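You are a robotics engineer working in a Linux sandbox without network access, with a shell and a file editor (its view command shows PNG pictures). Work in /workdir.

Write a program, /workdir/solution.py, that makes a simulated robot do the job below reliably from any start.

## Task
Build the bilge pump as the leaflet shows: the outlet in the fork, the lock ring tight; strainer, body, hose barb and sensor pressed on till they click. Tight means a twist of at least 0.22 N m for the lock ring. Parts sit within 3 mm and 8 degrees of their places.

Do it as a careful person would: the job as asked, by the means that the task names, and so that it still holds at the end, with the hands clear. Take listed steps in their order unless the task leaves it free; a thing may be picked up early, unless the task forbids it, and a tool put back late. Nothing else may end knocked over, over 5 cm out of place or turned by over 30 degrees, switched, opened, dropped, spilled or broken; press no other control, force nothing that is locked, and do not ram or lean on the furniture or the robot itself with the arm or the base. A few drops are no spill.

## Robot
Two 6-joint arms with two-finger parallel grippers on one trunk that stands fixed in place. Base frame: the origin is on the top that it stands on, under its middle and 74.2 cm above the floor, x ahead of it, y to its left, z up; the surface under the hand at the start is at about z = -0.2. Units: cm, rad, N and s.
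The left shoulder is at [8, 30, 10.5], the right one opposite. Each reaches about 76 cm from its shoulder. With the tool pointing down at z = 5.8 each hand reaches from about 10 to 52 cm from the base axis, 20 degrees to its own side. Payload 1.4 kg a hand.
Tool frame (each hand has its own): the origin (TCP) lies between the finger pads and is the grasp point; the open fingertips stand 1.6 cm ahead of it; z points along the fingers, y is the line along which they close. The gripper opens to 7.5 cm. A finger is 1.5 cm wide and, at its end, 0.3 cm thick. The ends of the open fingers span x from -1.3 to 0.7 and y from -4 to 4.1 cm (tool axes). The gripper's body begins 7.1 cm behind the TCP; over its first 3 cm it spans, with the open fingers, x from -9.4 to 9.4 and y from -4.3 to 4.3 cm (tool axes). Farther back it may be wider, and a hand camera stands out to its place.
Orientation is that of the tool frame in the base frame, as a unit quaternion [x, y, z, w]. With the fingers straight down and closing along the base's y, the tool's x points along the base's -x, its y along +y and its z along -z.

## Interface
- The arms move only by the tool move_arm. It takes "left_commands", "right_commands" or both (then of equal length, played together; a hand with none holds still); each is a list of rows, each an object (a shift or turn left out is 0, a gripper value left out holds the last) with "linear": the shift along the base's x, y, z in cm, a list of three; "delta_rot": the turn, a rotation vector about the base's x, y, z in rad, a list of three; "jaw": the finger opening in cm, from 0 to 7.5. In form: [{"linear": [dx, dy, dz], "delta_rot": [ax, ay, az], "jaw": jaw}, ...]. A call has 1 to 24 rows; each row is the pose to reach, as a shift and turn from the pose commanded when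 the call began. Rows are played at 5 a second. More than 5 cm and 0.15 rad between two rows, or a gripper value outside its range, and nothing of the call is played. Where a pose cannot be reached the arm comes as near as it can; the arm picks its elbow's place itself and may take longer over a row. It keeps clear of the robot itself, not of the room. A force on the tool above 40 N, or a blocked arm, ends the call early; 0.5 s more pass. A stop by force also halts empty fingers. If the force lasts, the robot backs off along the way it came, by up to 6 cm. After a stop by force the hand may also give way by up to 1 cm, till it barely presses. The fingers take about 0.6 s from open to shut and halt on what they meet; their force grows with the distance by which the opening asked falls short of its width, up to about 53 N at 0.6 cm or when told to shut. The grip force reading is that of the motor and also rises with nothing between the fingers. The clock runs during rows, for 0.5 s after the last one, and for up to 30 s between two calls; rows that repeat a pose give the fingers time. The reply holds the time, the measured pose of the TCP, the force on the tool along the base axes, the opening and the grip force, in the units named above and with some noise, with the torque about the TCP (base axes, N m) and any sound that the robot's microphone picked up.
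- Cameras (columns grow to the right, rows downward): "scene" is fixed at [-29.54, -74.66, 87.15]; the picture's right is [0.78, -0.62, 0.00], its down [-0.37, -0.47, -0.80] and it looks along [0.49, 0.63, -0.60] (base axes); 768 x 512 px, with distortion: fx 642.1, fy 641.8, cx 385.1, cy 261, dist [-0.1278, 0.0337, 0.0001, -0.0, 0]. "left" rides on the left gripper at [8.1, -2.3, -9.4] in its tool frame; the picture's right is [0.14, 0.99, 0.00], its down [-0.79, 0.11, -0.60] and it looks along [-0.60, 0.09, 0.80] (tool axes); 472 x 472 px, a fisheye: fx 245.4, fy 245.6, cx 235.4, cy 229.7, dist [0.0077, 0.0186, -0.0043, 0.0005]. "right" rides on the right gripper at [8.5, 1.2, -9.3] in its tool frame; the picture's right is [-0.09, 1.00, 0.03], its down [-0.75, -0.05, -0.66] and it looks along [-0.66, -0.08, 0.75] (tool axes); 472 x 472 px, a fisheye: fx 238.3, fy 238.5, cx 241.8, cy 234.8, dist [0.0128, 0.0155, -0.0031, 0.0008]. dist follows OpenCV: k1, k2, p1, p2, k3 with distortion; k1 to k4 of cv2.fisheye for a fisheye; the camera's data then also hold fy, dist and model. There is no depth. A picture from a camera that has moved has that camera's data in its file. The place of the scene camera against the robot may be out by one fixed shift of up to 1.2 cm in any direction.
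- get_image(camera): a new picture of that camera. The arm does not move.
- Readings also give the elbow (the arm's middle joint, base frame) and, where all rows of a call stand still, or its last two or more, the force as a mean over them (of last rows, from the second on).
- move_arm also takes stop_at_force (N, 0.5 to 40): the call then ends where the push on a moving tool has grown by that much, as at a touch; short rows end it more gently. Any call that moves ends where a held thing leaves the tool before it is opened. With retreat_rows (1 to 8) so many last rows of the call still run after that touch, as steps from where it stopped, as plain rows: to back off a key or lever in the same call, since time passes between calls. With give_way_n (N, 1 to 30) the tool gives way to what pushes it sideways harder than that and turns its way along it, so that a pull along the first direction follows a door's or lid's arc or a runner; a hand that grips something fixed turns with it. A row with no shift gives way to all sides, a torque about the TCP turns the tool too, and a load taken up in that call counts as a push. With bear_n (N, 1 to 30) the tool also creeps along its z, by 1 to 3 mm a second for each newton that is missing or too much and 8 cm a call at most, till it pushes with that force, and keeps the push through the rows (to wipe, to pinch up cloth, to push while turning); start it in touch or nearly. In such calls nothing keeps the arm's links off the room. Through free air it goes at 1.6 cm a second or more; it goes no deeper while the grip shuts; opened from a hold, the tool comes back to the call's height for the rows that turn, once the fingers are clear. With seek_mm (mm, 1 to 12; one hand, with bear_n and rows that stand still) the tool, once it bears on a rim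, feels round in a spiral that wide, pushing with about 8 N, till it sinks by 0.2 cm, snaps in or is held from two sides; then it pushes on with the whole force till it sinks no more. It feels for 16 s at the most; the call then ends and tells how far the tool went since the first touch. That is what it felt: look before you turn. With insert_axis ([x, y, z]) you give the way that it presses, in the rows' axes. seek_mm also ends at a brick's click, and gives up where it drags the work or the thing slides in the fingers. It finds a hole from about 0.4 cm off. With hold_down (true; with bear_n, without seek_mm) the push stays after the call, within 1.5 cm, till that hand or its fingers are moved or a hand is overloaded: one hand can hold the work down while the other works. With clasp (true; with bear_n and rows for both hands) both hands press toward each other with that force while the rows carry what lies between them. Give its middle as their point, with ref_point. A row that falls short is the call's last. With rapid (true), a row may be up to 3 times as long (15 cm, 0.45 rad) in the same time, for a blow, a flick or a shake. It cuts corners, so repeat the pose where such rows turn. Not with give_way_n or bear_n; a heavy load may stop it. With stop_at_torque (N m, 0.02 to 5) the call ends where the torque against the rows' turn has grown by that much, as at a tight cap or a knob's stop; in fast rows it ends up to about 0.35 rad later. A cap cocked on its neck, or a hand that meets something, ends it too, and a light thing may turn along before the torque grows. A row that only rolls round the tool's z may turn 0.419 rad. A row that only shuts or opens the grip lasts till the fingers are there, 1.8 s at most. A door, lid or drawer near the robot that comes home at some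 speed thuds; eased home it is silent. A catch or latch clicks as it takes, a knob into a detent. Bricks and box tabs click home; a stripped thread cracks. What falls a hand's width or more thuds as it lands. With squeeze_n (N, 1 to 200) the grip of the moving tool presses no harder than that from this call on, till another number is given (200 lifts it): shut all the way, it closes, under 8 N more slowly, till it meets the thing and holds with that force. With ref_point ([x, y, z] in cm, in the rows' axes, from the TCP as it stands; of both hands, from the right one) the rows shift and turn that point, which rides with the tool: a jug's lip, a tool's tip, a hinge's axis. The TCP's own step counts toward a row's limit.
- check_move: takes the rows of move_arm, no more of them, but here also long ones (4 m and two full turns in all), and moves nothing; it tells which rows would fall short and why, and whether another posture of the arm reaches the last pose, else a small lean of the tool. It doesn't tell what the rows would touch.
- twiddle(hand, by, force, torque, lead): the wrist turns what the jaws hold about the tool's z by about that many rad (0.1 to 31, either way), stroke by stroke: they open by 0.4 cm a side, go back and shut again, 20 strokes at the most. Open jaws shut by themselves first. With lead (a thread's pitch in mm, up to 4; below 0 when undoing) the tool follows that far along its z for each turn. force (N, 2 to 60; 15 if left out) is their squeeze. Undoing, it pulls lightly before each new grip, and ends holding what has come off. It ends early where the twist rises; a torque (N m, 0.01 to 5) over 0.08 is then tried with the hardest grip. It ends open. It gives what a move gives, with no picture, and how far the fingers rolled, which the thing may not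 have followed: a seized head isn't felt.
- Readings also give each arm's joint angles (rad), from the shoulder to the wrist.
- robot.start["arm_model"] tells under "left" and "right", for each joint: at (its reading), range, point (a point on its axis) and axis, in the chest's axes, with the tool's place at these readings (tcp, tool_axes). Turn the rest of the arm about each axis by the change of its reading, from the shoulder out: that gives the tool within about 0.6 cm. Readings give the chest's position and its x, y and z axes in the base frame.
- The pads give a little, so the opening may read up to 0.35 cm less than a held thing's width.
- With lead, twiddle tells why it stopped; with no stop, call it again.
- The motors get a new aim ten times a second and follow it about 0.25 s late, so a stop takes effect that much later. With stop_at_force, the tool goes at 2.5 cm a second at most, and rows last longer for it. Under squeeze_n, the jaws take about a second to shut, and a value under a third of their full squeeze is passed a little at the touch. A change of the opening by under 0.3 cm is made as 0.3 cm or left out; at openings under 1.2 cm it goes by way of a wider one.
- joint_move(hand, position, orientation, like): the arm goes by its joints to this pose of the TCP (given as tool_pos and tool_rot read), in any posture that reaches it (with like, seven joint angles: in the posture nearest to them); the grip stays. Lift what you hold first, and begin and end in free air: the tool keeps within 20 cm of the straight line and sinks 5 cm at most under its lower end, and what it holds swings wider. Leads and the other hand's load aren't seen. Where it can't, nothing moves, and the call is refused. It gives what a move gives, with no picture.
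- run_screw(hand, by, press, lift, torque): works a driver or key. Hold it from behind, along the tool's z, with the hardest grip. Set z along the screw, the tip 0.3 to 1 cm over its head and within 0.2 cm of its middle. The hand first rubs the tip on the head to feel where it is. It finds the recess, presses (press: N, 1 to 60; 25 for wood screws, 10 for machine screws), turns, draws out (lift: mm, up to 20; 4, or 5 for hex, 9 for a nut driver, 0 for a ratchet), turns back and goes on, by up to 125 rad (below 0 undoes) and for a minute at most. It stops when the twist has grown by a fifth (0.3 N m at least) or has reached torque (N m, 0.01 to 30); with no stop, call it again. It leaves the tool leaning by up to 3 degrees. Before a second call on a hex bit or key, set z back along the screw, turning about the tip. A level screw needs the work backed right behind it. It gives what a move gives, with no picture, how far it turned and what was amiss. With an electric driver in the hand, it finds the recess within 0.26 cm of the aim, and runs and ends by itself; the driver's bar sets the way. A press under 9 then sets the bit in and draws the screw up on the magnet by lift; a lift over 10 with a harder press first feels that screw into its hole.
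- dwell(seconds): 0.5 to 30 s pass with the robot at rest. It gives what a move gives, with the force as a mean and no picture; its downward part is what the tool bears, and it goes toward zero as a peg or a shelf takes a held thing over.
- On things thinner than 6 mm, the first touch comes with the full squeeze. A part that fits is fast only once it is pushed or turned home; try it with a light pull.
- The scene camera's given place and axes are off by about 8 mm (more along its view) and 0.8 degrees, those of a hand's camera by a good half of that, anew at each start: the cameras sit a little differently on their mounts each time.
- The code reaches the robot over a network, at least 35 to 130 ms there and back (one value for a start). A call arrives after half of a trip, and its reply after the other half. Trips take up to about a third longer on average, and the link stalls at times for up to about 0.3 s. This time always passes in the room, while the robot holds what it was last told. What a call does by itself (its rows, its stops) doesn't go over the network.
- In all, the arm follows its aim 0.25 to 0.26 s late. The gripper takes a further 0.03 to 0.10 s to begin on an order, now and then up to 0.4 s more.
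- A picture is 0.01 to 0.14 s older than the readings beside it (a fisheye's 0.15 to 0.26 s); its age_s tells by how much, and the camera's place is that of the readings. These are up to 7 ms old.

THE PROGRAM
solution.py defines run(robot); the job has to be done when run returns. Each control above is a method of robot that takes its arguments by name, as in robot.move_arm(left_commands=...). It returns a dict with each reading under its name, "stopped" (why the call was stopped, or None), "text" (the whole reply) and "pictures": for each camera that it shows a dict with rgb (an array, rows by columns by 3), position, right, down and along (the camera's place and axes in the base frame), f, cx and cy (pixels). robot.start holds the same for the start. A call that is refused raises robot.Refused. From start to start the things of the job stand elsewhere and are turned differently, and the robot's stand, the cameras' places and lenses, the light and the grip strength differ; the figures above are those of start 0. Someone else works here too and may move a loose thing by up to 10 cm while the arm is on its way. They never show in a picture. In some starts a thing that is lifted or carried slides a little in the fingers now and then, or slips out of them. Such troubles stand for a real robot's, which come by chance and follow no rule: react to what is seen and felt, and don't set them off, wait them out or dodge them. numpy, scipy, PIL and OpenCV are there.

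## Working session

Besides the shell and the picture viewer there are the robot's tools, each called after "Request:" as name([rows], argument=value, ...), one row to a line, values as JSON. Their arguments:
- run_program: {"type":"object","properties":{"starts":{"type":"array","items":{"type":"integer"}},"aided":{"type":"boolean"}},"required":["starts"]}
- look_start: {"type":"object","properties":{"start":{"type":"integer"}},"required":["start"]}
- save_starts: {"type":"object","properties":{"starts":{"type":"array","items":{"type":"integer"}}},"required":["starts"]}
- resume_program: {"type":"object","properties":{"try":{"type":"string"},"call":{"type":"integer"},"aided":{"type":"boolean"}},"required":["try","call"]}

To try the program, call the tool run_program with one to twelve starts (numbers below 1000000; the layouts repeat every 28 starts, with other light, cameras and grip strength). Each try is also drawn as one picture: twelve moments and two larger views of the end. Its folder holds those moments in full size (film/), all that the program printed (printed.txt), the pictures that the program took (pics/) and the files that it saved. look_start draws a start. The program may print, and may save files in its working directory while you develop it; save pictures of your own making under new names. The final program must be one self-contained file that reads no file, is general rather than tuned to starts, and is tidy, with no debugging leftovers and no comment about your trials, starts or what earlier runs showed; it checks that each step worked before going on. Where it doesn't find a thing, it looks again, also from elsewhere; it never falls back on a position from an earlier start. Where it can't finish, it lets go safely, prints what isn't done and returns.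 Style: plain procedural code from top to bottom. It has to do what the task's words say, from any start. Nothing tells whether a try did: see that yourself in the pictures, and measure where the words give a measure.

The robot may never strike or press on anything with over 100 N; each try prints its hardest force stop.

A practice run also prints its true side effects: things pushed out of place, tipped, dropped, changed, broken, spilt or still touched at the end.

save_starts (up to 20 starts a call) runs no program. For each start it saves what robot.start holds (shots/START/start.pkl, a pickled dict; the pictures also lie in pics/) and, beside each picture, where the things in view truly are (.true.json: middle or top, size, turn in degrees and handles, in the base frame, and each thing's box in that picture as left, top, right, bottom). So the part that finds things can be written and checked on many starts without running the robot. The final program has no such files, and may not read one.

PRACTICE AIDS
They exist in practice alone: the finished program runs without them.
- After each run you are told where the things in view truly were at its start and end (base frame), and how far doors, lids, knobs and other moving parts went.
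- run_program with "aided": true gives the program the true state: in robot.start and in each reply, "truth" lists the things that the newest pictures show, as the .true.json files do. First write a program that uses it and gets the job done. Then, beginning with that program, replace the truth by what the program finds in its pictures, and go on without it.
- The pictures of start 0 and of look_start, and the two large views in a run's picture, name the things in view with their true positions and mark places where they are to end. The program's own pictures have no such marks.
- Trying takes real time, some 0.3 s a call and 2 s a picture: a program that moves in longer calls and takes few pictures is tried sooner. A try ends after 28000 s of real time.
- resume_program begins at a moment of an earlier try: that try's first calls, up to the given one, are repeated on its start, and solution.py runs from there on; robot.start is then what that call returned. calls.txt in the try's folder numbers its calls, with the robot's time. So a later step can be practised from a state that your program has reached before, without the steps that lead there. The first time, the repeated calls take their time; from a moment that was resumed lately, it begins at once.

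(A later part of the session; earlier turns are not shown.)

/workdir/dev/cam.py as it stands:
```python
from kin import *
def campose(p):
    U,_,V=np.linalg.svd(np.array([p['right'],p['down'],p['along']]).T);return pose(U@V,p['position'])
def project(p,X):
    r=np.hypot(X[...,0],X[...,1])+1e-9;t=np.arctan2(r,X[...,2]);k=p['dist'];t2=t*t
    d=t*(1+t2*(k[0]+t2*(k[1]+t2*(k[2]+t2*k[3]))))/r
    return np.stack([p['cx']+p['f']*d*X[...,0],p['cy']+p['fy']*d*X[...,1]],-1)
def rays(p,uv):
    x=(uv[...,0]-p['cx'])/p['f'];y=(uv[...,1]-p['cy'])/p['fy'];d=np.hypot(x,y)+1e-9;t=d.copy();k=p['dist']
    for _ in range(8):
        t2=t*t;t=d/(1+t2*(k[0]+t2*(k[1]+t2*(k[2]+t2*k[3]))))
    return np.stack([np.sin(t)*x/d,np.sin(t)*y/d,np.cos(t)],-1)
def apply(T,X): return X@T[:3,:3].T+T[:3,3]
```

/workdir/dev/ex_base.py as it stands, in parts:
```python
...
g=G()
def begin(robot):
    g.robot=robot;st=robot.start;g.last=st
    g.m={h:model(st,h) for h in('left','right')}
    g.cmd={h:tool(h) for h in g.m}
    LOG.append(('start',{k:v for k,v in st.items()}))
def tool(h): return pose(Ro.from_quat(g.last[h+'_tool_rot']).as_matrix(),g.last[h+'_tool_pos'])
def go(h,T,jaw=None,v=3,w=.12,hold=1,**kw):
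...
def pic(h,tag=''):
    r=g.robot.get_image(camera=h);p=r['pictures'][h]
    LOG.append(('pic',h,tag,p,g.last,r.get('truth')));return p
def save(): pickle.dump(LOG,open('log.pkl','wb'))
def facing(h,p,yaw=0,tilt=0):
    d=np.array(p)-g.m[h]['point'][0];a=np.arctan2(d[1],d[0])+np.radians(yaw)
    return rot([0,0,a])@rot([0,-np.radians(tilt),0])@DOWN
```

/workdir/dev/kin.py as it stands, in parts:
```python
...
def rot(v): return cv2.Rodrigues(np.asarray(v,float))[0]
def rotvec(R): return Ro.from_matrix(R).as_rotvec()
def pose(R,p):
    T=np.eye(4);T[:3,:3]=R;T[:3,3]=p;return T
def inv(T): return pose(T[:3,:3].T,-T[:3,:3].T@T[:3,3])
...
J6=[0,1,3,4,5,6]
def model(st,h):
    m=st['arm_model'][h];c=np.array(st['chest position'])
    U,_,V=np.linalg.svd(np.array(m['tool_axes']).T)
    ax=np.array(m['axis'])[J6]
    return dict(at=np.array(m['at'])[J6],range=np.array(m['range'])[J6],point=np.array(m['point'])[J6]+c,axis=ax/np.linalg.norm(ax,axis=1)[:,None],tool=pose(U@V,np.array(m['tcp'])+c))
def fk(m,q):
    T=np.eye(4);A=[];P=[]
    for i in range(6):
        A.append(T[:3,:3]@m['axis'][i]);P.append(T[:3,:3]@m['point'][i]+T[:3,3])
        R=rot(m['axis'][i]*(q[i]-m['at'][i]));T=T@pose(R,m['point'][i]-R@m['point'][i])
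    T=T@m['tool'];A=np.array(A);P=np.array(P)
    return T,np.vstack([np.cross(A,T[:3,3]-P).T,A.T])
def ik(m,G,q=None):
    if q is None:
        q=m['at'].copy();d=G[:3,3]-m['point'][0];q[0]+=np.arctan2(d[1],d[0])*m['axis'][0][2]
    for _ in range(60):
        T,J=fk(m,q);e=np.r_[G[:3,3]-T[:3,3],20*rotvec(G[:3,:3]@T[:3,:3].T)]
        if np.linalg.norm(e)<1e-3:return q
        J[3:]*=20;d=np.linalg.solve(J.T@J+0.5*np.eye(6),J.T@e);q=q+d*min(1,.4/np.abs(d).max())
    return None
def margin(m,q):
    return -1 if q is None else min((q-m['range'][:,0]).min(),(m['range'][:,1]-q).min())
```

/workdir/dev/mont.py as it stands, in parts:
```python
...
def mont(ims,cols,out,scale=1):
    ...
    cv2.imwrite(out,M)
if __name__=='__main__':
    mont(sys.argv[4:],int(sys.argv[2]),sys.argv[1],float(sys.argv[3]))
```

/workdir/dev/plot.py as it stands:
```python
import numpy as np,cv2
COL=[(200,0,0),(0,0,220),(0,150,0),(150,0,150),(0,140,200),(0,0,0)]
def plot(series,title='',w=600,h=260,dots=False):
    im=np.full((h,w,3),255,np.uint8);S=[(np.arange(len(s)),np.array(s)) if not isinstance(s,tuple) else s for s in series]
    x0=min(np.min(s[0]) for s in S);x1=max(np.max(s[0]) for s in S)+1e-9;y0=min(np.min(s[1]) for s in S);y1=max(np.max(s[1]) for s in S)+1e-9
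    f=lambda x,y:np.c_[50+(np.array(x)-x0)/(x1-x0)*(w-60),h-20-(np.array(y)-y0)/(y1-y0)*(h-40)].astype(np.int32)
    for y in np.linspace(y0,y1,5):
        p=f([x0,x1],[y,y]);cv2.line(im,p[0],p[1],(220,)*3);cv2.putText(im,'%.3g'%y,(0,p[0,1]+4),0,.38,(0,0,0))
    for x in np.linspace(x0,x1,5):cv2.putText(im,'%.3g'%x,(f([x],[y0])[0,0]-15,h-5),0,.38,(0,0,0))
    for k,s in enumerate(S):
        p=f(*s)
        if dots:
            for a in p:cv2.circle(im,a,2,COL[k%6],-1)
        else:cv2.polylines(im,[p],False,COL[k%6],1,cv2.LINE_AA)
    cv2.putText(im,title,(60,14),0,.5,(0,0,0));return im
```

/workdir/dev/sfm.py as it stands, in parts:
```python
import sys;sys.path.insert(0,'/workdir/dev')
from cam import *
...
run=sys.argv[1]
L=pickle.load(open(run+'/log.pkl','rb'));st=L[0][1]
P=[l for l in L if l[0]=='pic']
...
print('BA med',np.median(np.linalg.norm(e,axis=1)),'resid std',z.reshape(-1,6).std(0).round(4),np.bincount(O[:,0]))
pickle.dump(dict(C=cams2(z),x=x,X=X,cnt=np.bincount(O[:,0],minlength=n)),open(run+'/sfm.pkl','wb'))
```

View /workdir/tmp/m1.png

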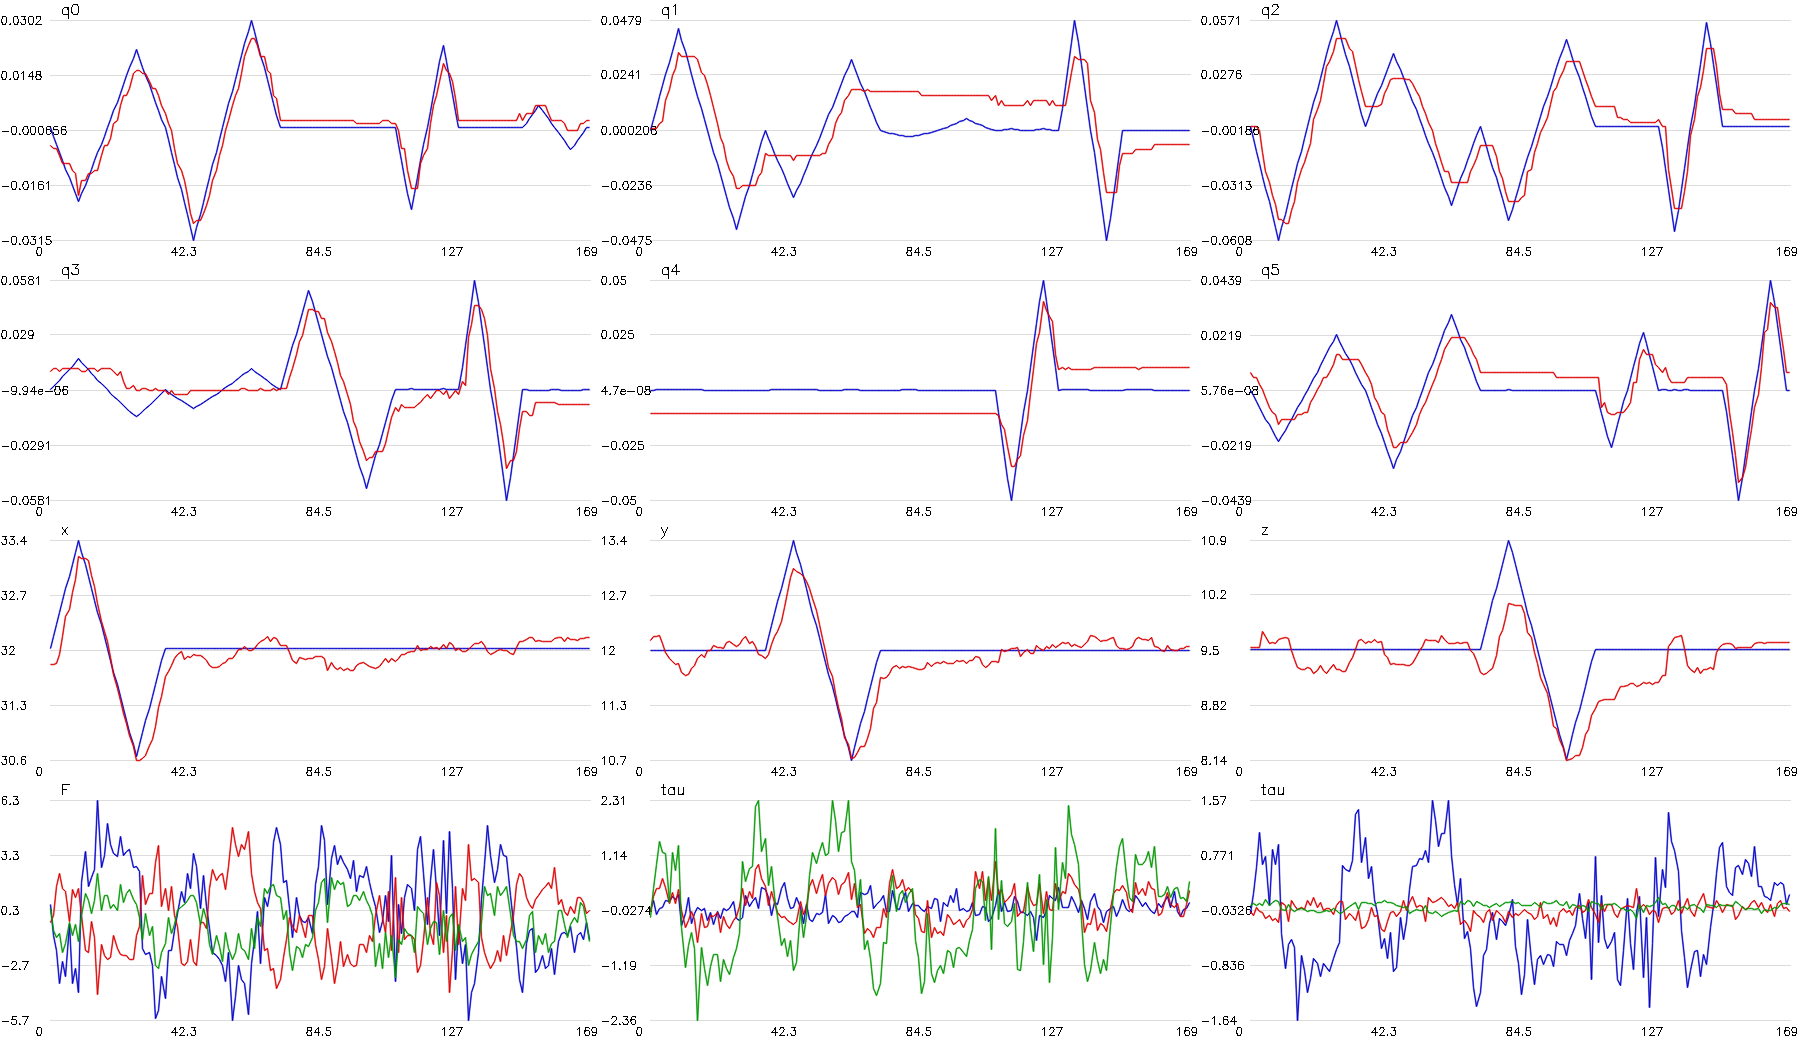

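```bash
cd /workdir
cat > dev/ex3.py <<'E'
BAND=np.array([.0035,.013,.008,.010,.010,.007])
def qnow(h): return ik(g.m[h],tool(h),np.array(g.last[h+'_joint angles'])[J6])
def fine(h,T,n=3,tag='fine'):
    m=g.m[h];q0=qnow(h);q1=ik(m,T,q0);off=BAND*np.clip((q1-q0)/.0015,-1,1);rows=[];T0=g.cmd[h]
    for i in range(n):
        U=fk(m,q0+(q1-q0)*(i+1)/n+off)[0];rows.append({'linear':list(U[:3,3]-T0[:3,3]),'delta_rot':list(rotvec(U[:3,:3]@T0[:3,:3].T))})
    g.last=g.robot.move_arm(**{h+'_commands':rows});g.cmd[h]=U
    print(tag,(tool(h)[:3,3]-T[:3,3]).round(2),((q1-q0)*1000).round(),((qnow(h)-q1)*1000).round(1))
def show(h,tag):
    q=qnow(h);qc=ik(g.m[h],g.cmd[h],q);r=g.last
    print(tag,r['time_s'],r['stopped'],tool(h)[:3,3],'cmd-q',((qc-q)*1000).round(),'F',r[h+'_wrist_force'],'tau',(fk(g.m[h],q)[1].T@np.r_[np.array(r[h+'_wrist_force'])/100,r[h+'_torque']]).round(2),[(k,r[k]) for k in r if k not in g.robot.start and 'allow' not in k])
def run(robot):
    np.set_printoptions(suppress=True,linewidth=200)
    begin(robot);h='left';rng=np.random.default_rng(0)
    c=np.array([30,36,4]);T=pose(facing(h,c,0,0),c)
    U=T.copy();U[2,3]=11;go(h,U,jaw=0);go(h,T)
    for k in range(5):
        U=T.copy();U[:3,3]+=rng.normal(size=3)*.3
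        for i in range(2): fine(h,U)
    fine(h,T)
    for z in (3.3,2.6):
        T[2,3]=z;fine(h,T,tag='down')
    for z in np.arange(2,-2.6,-.5):
        T[2,3]=z;go(h,T,hold=3);show(h,'press %.1f'%z)
        if g.last['stopped']:break
    T[2,3]=4;go(h,T);show(h,'up')
    T[2,3]=-1;go(h,T,v=.3,stop_at_force=10);show(h,'stop')
    g.last=robot.move_arm(left_commands=[{'linear':[0,0,0]}]*3);show(h,'still')
    g.last=robot.move_arm(left_commands=[{'linear':[0,0,0]}]*15,bear_n=20);show(h,'bear')
    g.last=robot.move_arm(left_commands=[{'linear':[0,0,0]}]*3);show(h,'still')
    g.last=robot.move_arm(left_commands=[{'linear':[0,0,0]}]*15,bear_n=20,hold_down=True);show(h,'bear hold')
    g.last=robot.dwell(seconds=1);show(h,'dwell')
    g.last=robot.move_arm(left_commands=[{'linear':[0,0,0]}]*5,bear_n=20,seek_mm=4);show(h,'seek')
    g.cmd[h]=tool(h)
    T[2,3]=5;go(h,T);show(h,'up')
    save()
E
cat dev/kin.py dev/ex_base.py dev/ex3.py > solution.py
```

```text
(no output)
```

Request:
run_program(starts=[3], aided=true)

```text
start 3: the program ran to its end; ended at 67 s after 34 calls; force stops 0; side effects: none; picture: runs/007_start3/film.png
truly, at the start (base frame, cm): impeller middle [43.8, 18.6, 1.0], turned 23.0 degrees; seal ring middle [18.3, 6.0, 0.1], turned -169.0 degrees; motor cartridge middle [22.6, -29.7, 2.9], turned 64.0 degrees; non-return insert middle [45.8, -5.8, 0.9], turned -128.0 degrees; strainer base middle [46.2, 3.9, 1.0], turned -89.0 degrees; pump body middle [35.2, 22.8, 2.7], turned -136.0 degrees; lock ring middle [19.4, 15.8, 0.7], turned -2.0 degrees; hose barb middle [31.2, -16.1, 1.2], turned 2.0 degrees; water level sensor middle [40.8, -20.1, 1.5], turned -63.0 degrees; red plug middle [33.2, -36.9, 0.6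], turned -95.0 degrees; red lead middle [23.5, -44.9, 0.1]; red plug middle [34.1, -56.8, 0.6], turned -120.0 degrees; blue plug middle [27.3, -56.4, 0.5], turned -101.0 degrees; leaflet middle [66.3, -3.4, 12.4], turned -90.0 degrees
truly, at the end (base frame, cm): impeller middle [43.8, 18.6, 1.0], turned 23.0 degrees; seal ring middle [18.3, 6.0, 0.1], turned -169.0 degrees; motor cartridge middle [22.6, -29.7, 2.9], turned 64.0 degrees; non-return insert middle [45.8, -5.8, 0.9], turned -128.0 degrees; strainer base middle [46.2, 3.9, 1.0], turned -89.0 degrees; pump body middle [35.2, 22.8, 2.7], turned -136.0 degrees; lock ring middle [19.4, 15.8, 0.7], turned -2.0 degrees; hose barb middle [31.2, -16.1, 1.2], turned 2.0 degrees; water level sensor middle [40.8, -20.1, 1.5], turned -63.0 degrees; red plug middle [33.2, -36.9, 0.6], turned -95.0 degrees; red lead middle [23.5, -44.9, 0.1]; red plug middle [34.1, -56.8, 0.6], turned -120.0 degrees; blue plug middle [27.3, -56.4, 0.5], turned -101.0 degrees; leaflet middle [66.3, -3.4, 12.4], turned -90.0 degrees
 74.   65. -136.   -2.   -2.] F [1.5, 0.3, 27.3] tau [ 0.03 -6.25 -5.37  0.92 -0.04 -0.01] [('left_mean force', [1.56, 0.68, 27.02]), ('right_mean force', [-0.09, 0.24, -0.27])]
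up 34.2 None [29.74 36.    3.4 ] cmd-q [  2. -10. -16.  14.  -1.   0.] F [-0.3, -0.1, -2.0] tau [ 0.02  0.4   0.4  -0.09  0.05 -0.01] []
!! stopped in row 15 (left hand): the force on the tool changed by as much as was asked; the commanded pose now lies on the row's line, as far along as the tool got []
stop 37.9 stopped in row 15 (left hand): the force on the tool changed by as much as was asked; the commanded pose now lies on the row's line, as far along as the tool got [29.81 35.99  1.42] cmd-q [0. 0. 0. 0. 0. 0.] F [1.7, 0.7, 0.1] tau [-0.05 -0.14 -0.61 -0.38  0.05 -0.02] [('stopped in row 15 (left hand)', "the force on the tool changed by as much as was asked; the commanded pose now lies on the row's line, as far along as the tool got")]
still 39.1 None [29.83 36.04  1.41] cmd-q [ 2. -1.  1.  0. -0. -0.] F [-0.5, 0.5, 0.0] tau [-0.13  0.09  0.18  0.14  0.13 -0.05] [('left_mean force', [0.25, 0.02, 0.77]), ('right_mean force', [-0.02, 0.02, -0.08])]
bear 42.8 None [30.   36.02  1.1 ] cmd-q [-0. -5. -7. 20.  1. -0.] F [1.6, 0.9, 21.6] tau [-0.13 -5.05 -4.53  0.53  0.08 -0.01] [('left_mean force', [1.58, 0.43, 17.9]), ('right_mean force', [-0.5, 0.09, 0.1])]
still 44.0 None [30.   36.02  1.1 ] cmd-q [-0. -5. -7. 20.  1. -0.] F [1.6, 1.3, 22.0] tau [-0.2  -5.16 -4.65  0.52  0.1  -0.06] [('left_mean force', [1.78, 0.79, 22.17]), ('right_mean force', [0.05, -0.26, 0.03])]
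bear hold 47.6 None [30.   36.02  1.1 ] cmd-q [-0. -5. -7. 20.  1. -0.] F [2.5, 0.5, 21.1] tau [-0.01 -4.95 -4.65  0.39 -0.07  0.04] [('left_mean force', [2.15, 1.0, 21.65]), ('left_still pressing with', 20), ('right_mean force', [-0.27, 0.07, -0.01])]
dwell 49.2 None [30.   36.02  1.1 ] cmd-q [-0. -5. -7. 20.  1. -0.] F [2.3, 1.6, 21.9] tau [-0.27 -5.17 -4.85  0.38  0.15 -0.03] [('left_mean force', [2.15, 0.83, 21.68]), ('left_still pressing with', 20), ('right_mean force', [-0.28, -0.29, -0.03])]
seek 66.0 None [30.03 36.09  1.2 ] cmd-q [ 10. -12.   5.   7.  16.  13.] F [1.9, 0.1, 11.4] tau [ 0.16 -2.66 -2.61  0.17 -0.07 -0.05] [('left_mean force', [-0.12, -0.02, 11.1]), ('right_mean force', [-0.16, 0.01, -0.09]), ('the left tool went since the first touch', [0.01, 0.04, 0.01])]
up 67.2 None [29.91 36.13  2.98] cmd-q [  1. -37. -45.  69.  -6.   6.] F [-0.1, 0.4, -1.6] tau [-0.1   0.29  0.23 -0.15  0.02 -0.02] []
```

```bash
cd /workdir; head -16 $(ls -d runs/*_start3 | tail -1)/printed.txt
```

```text
fine [-0.11 -0.06 -0.2 ] [ 1.  7.  4. -6.  3. -0.] [ 0.9  6.   3.2 -1.  -1.  -1.7]
fine [-0.08  0.01 -0.09] [-1. -6. -3.  1.  1.  2.] [-1.   6.  -1.5  3.4  1.   2.6]
fine [ 0.08 -0.01 -0.04] [ 5. -6.  5. -7. -1.  1.] [-0.1  7.1 -5.7  2.8 -1.5  1.4]
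fine [ 0.01  0.08 -0.05] [ 0. -7.  6. -3.  2. -1.] [-1.4  1.4  0.4 -2.   2.  -2.1]
fine [-0.12 -0.13 -0.09] [-10.  19. -11.  -8.  -2. -10.] [ 0.6  2.   2.7  2.  -5.2 -0.1]
fine [0.06 0.02 0.02] [-1. -2. -3. -2.  5.  0.] [ 0.9 -2.   0.7 -2.9  1.5  0.2]
fine [ 0.06 -0.04  0.04] [  8. -32.  29.   7.  -1.   9.] [-0.9  1.7 -3.4  2.2 -4.   2.6]
fine [ 0.09  0.12 -0.03] [ 1. -2.  3. -2.  4. -3.] [-2.6  0.7 -0.2 -4.7  1.5 -1. ]
fine [ 0.08 -0.01  0.06] [ -4.  -6.  22. -12.  -2.  -6.] [-1.   2.2 -5.1  3.4 -4.  -1.7]
fine [-0.02 -0.05  0.03] [ 1. -2.  5. -3.  4.  2.] [ 3.7 -2.2  1.   0.7  4.   5.3]
fine [-0.1  -0.02 -0.17] [ -0.  22. -40.  18.  -4.  -2.] [-1.6  4.6  3.1 -1.3 -3.2 -4.3]
down [-0.03  0.03  0.07] [  2.   5.  15. -27.   3.   4.] [ 2.   3.1 -5.6  7.7  6.7  5.6]
down [-0.04  0.02 -0.04] [ -2.   7.  23. -36.  -7.  -6.] [-0.1  2.9 -0.9  1.8  2.5  3.4]
press 2.0 20.1 None [30.   36.06  2.36] cmd-q [  1.   6.   9. -14.  -2.  -2.] F [1.1, 0.6, 0.5] tau [-0.08 -0.17 -0.47 -0.23  0.1  -0.01] [('left_mean force', [1.57, 0.27, 1.23]), ('right_mean force', [-0.02, -0.1, 0.12])]
press 1.5 21.6 None [30.09 36.14  1.98] cmd-q [  4.  10.  11. -14.  -1.  -2.] F [0.8, 0.4, 2.3] tau [-0.06 -0.51 -0.64 -0.02  0.07  0.  ] [('left_mean force', [0.41, 0.03, 1.99]), ('right_mean force', [-0.01, 0.06, -0.21])]
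press 1.0 23.0 None [29.99 36.08  1.47] cmd-q [  2.  12.   7. -15.  -1.  -1.] F [0.1, -1.1, 1.6] tau [ 0.28 -0.28 -0.17  0.18 -0.16  0.04] [('left_mean force', [-0.42, -0.14, 1.65]), ('right_mean force', [0.17, -0.07, 0.05])]
```

```bash
cd /workdir; grep press $(ls -d runs/*_start3 | tail -1)/printed.txt | cut -c1-210 | head -10
```

```text
press 2.0 20.1 None [30.   36.06  2.36] cmd-q [  1.   6.   9. -14.  -2.  -2.] F [1.1, 0.6, 0.5] tau [-0.08 -0.17 -0.47 -0.23  0.1  -0.01] [('left_mean force', [1.57, 0.27, 1.23]), ('right_mean force', [-0.02, -
press 1.5 21.6 None [30.09 36.14  1.98] cmd-q [  4.  10.  11. -14.  -1.  -2.] F [0.8, 0.4, 2.3] tau [-0.06 -0.51 -0.64 -0.02  0.07  0.  ] [('left_mean force', [0.41, 0.03, 1.99]), ('right_mean force', [-0.01, 0
press 1.0 23.0 None [29.99 36.08  1.47] cmd-q [  2.  12.   7. -15.  -1.  -1.] F [0.1, -1.1, 1.6] tau [ 0.28 -0.28 -0.17  0.18 -0.16  0.04] [('left_mean force', [-0.42, -0.14, 1.65]), ('right_mean force', [0.17,
press 0.5 24.4 None [30.1  36.06  1.26] cmd-q [  1.  16.  16. -26.  -1.  -3.] F [0.6, 0.0, 6.3] tau [ 0.05 -1.58 -1.45  0.04 -0.06 -0.  ] [('left_mean force', [0.19, 0.14, 6.48]), ('right_mean force', [-0.16, 0
press 0.0 25.8 None [30.11 36.1   1.22] cmd-q [  2.  24.  27. -45.  -1.  -1.] F [2.2, 0.1, 9.5] tau [ 0.11 -2.29 -2.42 -0.03 -0.07  0.02] [('left_mean force', [1.26, 0.27, 8.94]), ('right_mean force', [-0.19, -
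press -0.5 27.2 None [30.11 36.07  1.18] cmd-q [  1.  33.  36. -63.  -1.  -2.] F [1.2, -0.2, 12.9] tau [ 0.13 -3.05 -2.75  0.29 -0.02  0.01] [('left_mean force', [1.32, 0.64, 13.28]), ('right_mean force', [-0.1
press -1.0 28.6 None [30.1  36.12  1.14] cmd-q [  3.  45.  44. -80.  -1.  -0.] F [2.2, 0.7, 16.6] tau [-0.04 -3.96 -3.8   0.2   0.09  0.  ] [('left_mean force', [1.85, -0.02, 16.82]), ('right_mean force', [0.03
press -1.5 30.0 None [30.1  36.08  1.1 ] cmd-q [  2.  55.  52. -99.  -1.  -2.] F [2.0, 0.4, 20.3] tau [ 0.05 -4.7  -4.31  0.49 -0.   -0.02] [('left_mean force', [2.21, 0.65, 21.1]), ('right_mean force', [0.0, 0
press -2.0 31.4 None [30.09 36.07  1.05] cmd-q [   2.   66.   60. -117.   -1.   -2.] F [1.1, 0.6, 23.9] tau [-0.08 -5.65 -4.88  0.64  0.02 -0.01] [('left_mean force', [1.27, 0.42, 24.57]), ('right_mean force', 
press -2.5 32.8 None [29.96 36.    0.89] cmd-q [  -0.   74.   65. -136.   -2.   -2.] F [1.5, 0.3, 27.3] tau [ 0.03 -6.25 -5.37  0.92 -0.04 -0.01] [('left_mean force', [1.56, 0.68, 27.02]), ('right_mean force', 
```

```bash
cd /workdir
cat > dev/scale.py <<'E'
import pickle,numpy as np
from scipy.optimize import linprog
names=['impeller','seal ring','motor cartridge','strainer base','pump body','lock ring','hose barb','water level sensor','non-return insert']
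L=[pickle.load(open(f'/workdir/shots/{s}/th.pkl','rb')) for s in range(28)]
A=[];b=[]
for s in range(28):
    for i,n in enumerate(names):
        if n in L[s]:
            for k in range(3):
                v=L[s][n]['size'][k];r=np.zeros(28+27);r[s]=1;r[28+3*i+k]=1
                A+=[r,-r];b+=[np.log(v+.0505),-np.log(v-.0505)]
E=np.zeros((1,55));E[0,1]=1
o=[]
for j in range(55):
    c=np.zeros(55);c[j]=1
    o.append([np.exp(sg*linprog(sg*c,A,b,E,[np.log(1.04)],bounds=(None,None)).fun) for sg in(1,-1)])
o=np.array(o);print(o[:28].mean(1).round(3))
for i,n in enumerate(names):print(n,o[28+3*i:31+3*i].round(3).tolist())
pickle.dump(o[:28].mean(1),open('/workdir/dev/scales.pkl','wb'))
E
python3 dev/scale.py
cat > dev/rect.py <<'E'
import sys;sys.path.insert(0,'/workdir/dev')
from cam import *;from mont import mont
def load(run):
    L=pickle.load(open(run+'/log.pkl','rb'));P=[l for l in L if l[0]=='pic'];return L[0][1],P,pickle.load(open(run+'/sfm.pkl','rb'))['C']
def plane(p,C,o,u,v,ur,vr,px):
    a,b=np.meshgrid(np.arange(ur[0],ur[1],1/px),np.arange(vr[1],vr[0],-1/px));X=o+a[...,None]*u+b[...,None]*v
    uv=project(p,apply(inv(C),X)).astype(np.float32);im=cv2.remap(p['rgb'][...,::-1],uv,None,cv2.INTER_CUBIC)
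    im=(255*(im/255.)**.75).astype(np.uint8)
    for k in range(int(np.ceil(ur[0])),int(ur[1])+1):
        cv2.putText(im,str(k),(int((k-ur[0])*px)-4,12),0,.4,(255,0,255))
        for l in range(int(np.ceil(vr[0])),int(vr[1])+1):
            cv2.circle(im,(int((k-ur[0])*px),int((vr[1]-l)*px)),1,(255,0,255),-1);cv2.putText(im,str(l),(0,int((vr[1]-l)*px)+4),0,.4,(255,0,255))
    return im
if __name__=='__main__':
    st,P,C=load('runs/005_start29')
    mont([plane(P[i][3],C[i],np.array([0,0,0.]),np.array([0,-1,0]),np.array([1,0,0]),(-13,11),(23,36),38) for i in (24,29,30,43,45,32)],2,'tmp/m1.png')
E
python3 dev/rect.py
```

```text
[0.987 1.04  0.994 0.999 0.987 0.966 1.034 1.05  0.977 0.955 0.999 0.961
 0.966 1.029 0.973 0.993 1.011 0.987 0.958 0.97  1.013 0.955 1.011 0.955
 1.004 0.987 1.011 1.045]
impeller [[3.282, 3.317], [3.282, 3.317], [2.511, 2.54]]
seal ring [[5.058, 5.105], [5.058, 5.105], [0.573, 0.624]]
motor cartridge [[5.01, 5.049], [5.01, 5.049], [6.201, 6.24]]
strainer base [[5.817, 5.882], [5.817, 5.882], [2.511, 2.54]]
pump body [[9.086, 9.171], [5.01, 5.049], [5.817, 5.882]]
lock ring [[5.817, 5.882], [5.817, 5.882], [1.934, 1.964]]
hose barb [[3.076, 3.124], [3.076, 3.124], [4.253, 4.279]]
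water level sensor [[3.076, 3.124], [5.01, 5.049], [3.478, 3.51]]
non-return insert [[2.213, 2.239], [2.213, 2.239], [2.316, 2.343]]
```

View /workdir/tmp/m1.png

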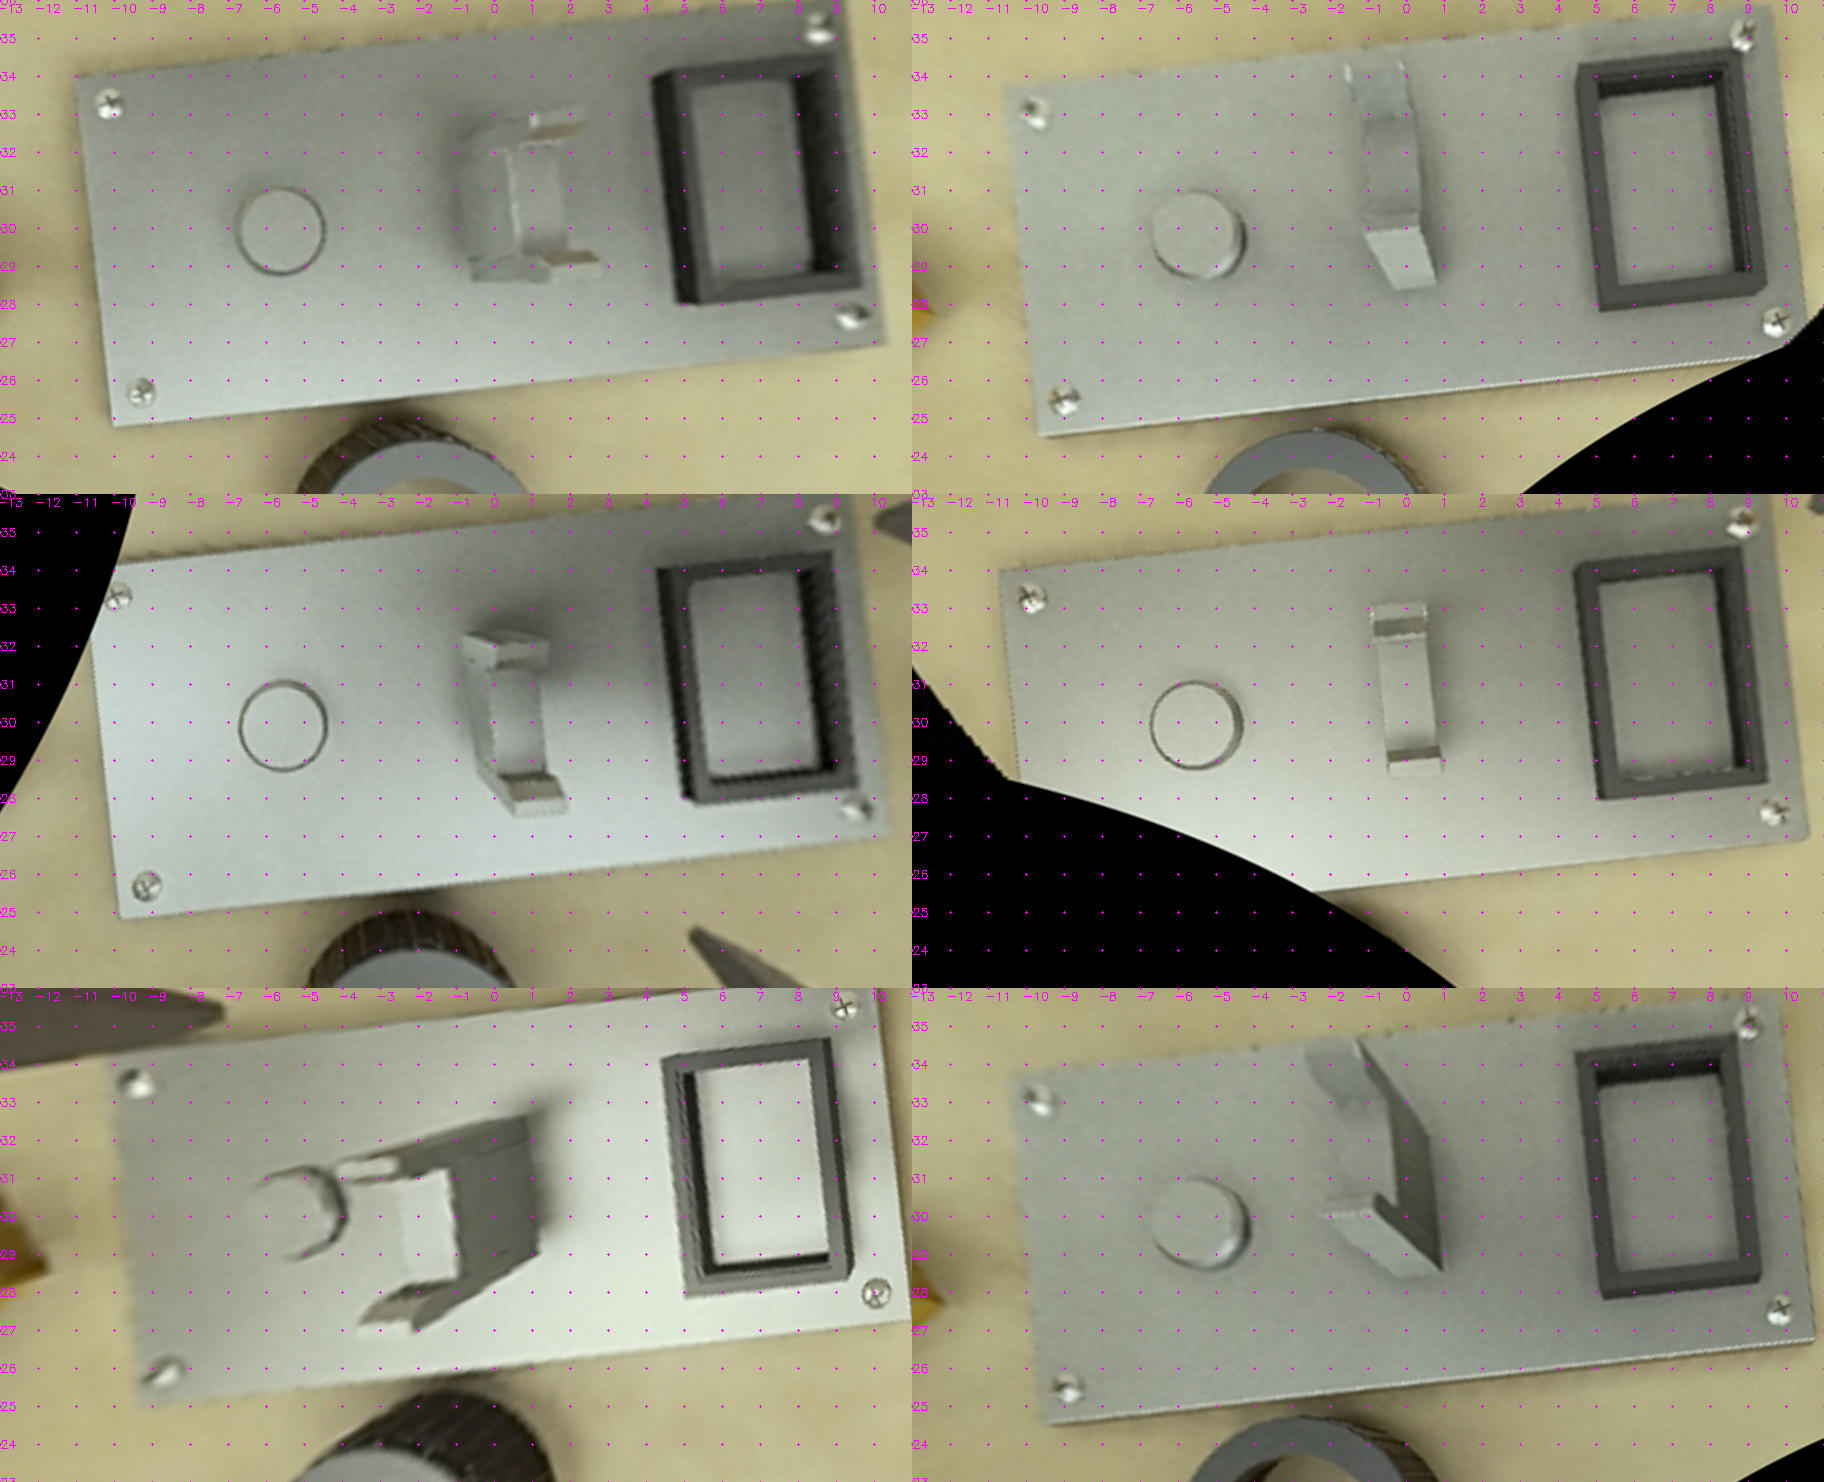

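```bash
cd /workdir
cat > dev/ex4.py <<'E'
def run(robot):
    begin(robot)
    def th(n): return np.array([t['centre'] for t in g.last['truth'] if t['name']==n][0])
    for h,items in (('left',[('pump body',[-10,25]),('non-return insert',[-25,-45]),('water level sensor',[-50,-25]),('impeller',[-40,-70]),('motor cartridge',[-60]),('lock ring',[-45])]),('right',[('hose barb',[-30,15,75]),('strainer base',[80,60]),('motor cartridge',[25]),('seal ring',[20])])):
        home=g.cmd[h].copy()
        for n,yaws in items:
            for yaw in yaws:
                c=th(n);R=facing(h,c,yaw,52);f=-R[:,0]*[1,1,0];f/=np.linalg.norm(f)
                T=pose(R,np.r_[c[:2],max(5.5,2*c[2]+3.2)]+f*3.5);U=T.copy();U[2,3]=12.5
                if min(margin(g.m[h],ik(g.m[h],X)) for X in(T,U))<.05: print('skip',n,yaw);continue
                go(h,U);go(h,T,hold=2);pic(h,n);go(h,U)
        go(h,home)
    save()
E
cat dev/kin.py dev/ex_base.py dev/ex4.py > solution.py
```

```text
(no output)
```

Request:
run_program(starts=[29], aided=true)

```text
start 29: the program ran to its end; ended at 88 s after 66 calls; force stops 0; side effects: none; picture: runs/008_start29/film.png
truly, at the start (base frame, cm): impeller middle [18.8, 18.7, 0.8], turned -162.0 degrees; seal ring middle [45.7, -5.0, -0.2], turned 97.0 degrees; motor cartridge middle [15.3, 11.7, 2.7], turned 146.0 degrees; non-return insert middle [43.6, 10.3, 0.7], turned -164.0 degrees; strainer base middle [10.1, -13.2, 0.8], turned 144.0 degrees; pump body middle [40.2, 24.6, 2.5], turned 105.0 degrees; lock ring middle [22.4, 2.5, 0.5], turned -47.0 degrees; hose barb middle [26.7, -17.7, 1.0], turned 165.0 degrees; water level sensor middle [28.6, 16.7, 1.3], turned -144.0 degrees; red plug middle [31.2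, -37.8, 0.3], turned -141.0 degrees; red plug middle [35.6, -44.3, 0.3], turned -101.0 degrees; red lead middle [24.2, -37.8, -0.2]; blue plug middle [34.8, -58.2, 0.3], turned -95.0 degrees; leaflet middle [63.6, 3.2, 13.4], turned -82.0 degrees
truly, at the end (base frame, cm): impeller middle [18.8, 18.7, 0.8], turned -162.0 degrees; seal ring middle [45.7, -5.0, -0.2], turned 97.0 degrees; motor cartridge middle [15.3, 11.5, 2.7], turned 145.0 degrees; non-return insert middle [43.6, 10.3, 0.7], turned -164.0 degrees; strainer base middle [10.1, -13.2, 0.8], turned 144.0 degrees; pump body middle [40.1, 24.6, 2.5], turned 105.0 degrees; lock ring middle [22.4, 2.5, 0.5], turned -47.0 degrees; hose barb middle [26.7, -17.7, 1.0], turned 165.0 degrees; water level sensor middle [28.6, 16.7, 1.3], turned -144.0 degrees; red plug middle [31.2, -37.8, 0.3], turned -141.0 degrees; red plug middle [35.6, -44.3, 0.3], turned -101.0 degrees; red lead middle [24.2, -37.8, -0.2]; blue plug middle [34.8, -58.2, 0.3], turned -95.0 degrees; leaflet middle [63.6, 3.2, 13.4], turned -82.0 degrees
skip strainer base 80
```

```bash
cd /workdir; python3 - <<'E'
import sys,glob;sys.path.insert(0,'/workdir/dev')
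from rect import *
run=sorted(glob.glob('runs/*_start29'))[-1]
L=pickle.load(open(run+'/log.pkl','rb'));st=L[0][1];P=[l for l in L if l[0]=='pic']
x=pickle.load(open('runs/005_start29/sfm.pkl','rb'))['x'];ims=[]
for p in P:
    m=model(st,p[1]);T,J=fk(m,np.array(p[4][p[1]+'_joint angles'])[J6]);y=x[:12] if p[1]=='left' else x[12:];d=J@y[:6];R=rot(d[3:])
    C=pose(R,T[:3,3]+d[:3]-R@T[:3,3])@campose(p[3])@pose(rot(y[9:12]),y[6:9])
    c=np.array([t['centre'] for t in p[5] if t['name']==p[2]][0]);c[2]=0.1;v=c-C[:3,3];u=np.cross(v,[0,0,1]);u/=np.linalg.norm(u)
    big=p[2] in('pump body','motor cartridge');k=1.5 if big else 1
    ims.append(plane(p[3],C,c,u,np.array([0,0,1]),(-3.8*k,3.8*k),(-2.2,-2.2+7*k),62/k))
mont(ims,4,'tmp/m1.png')
E
```

```text
(no output)
```

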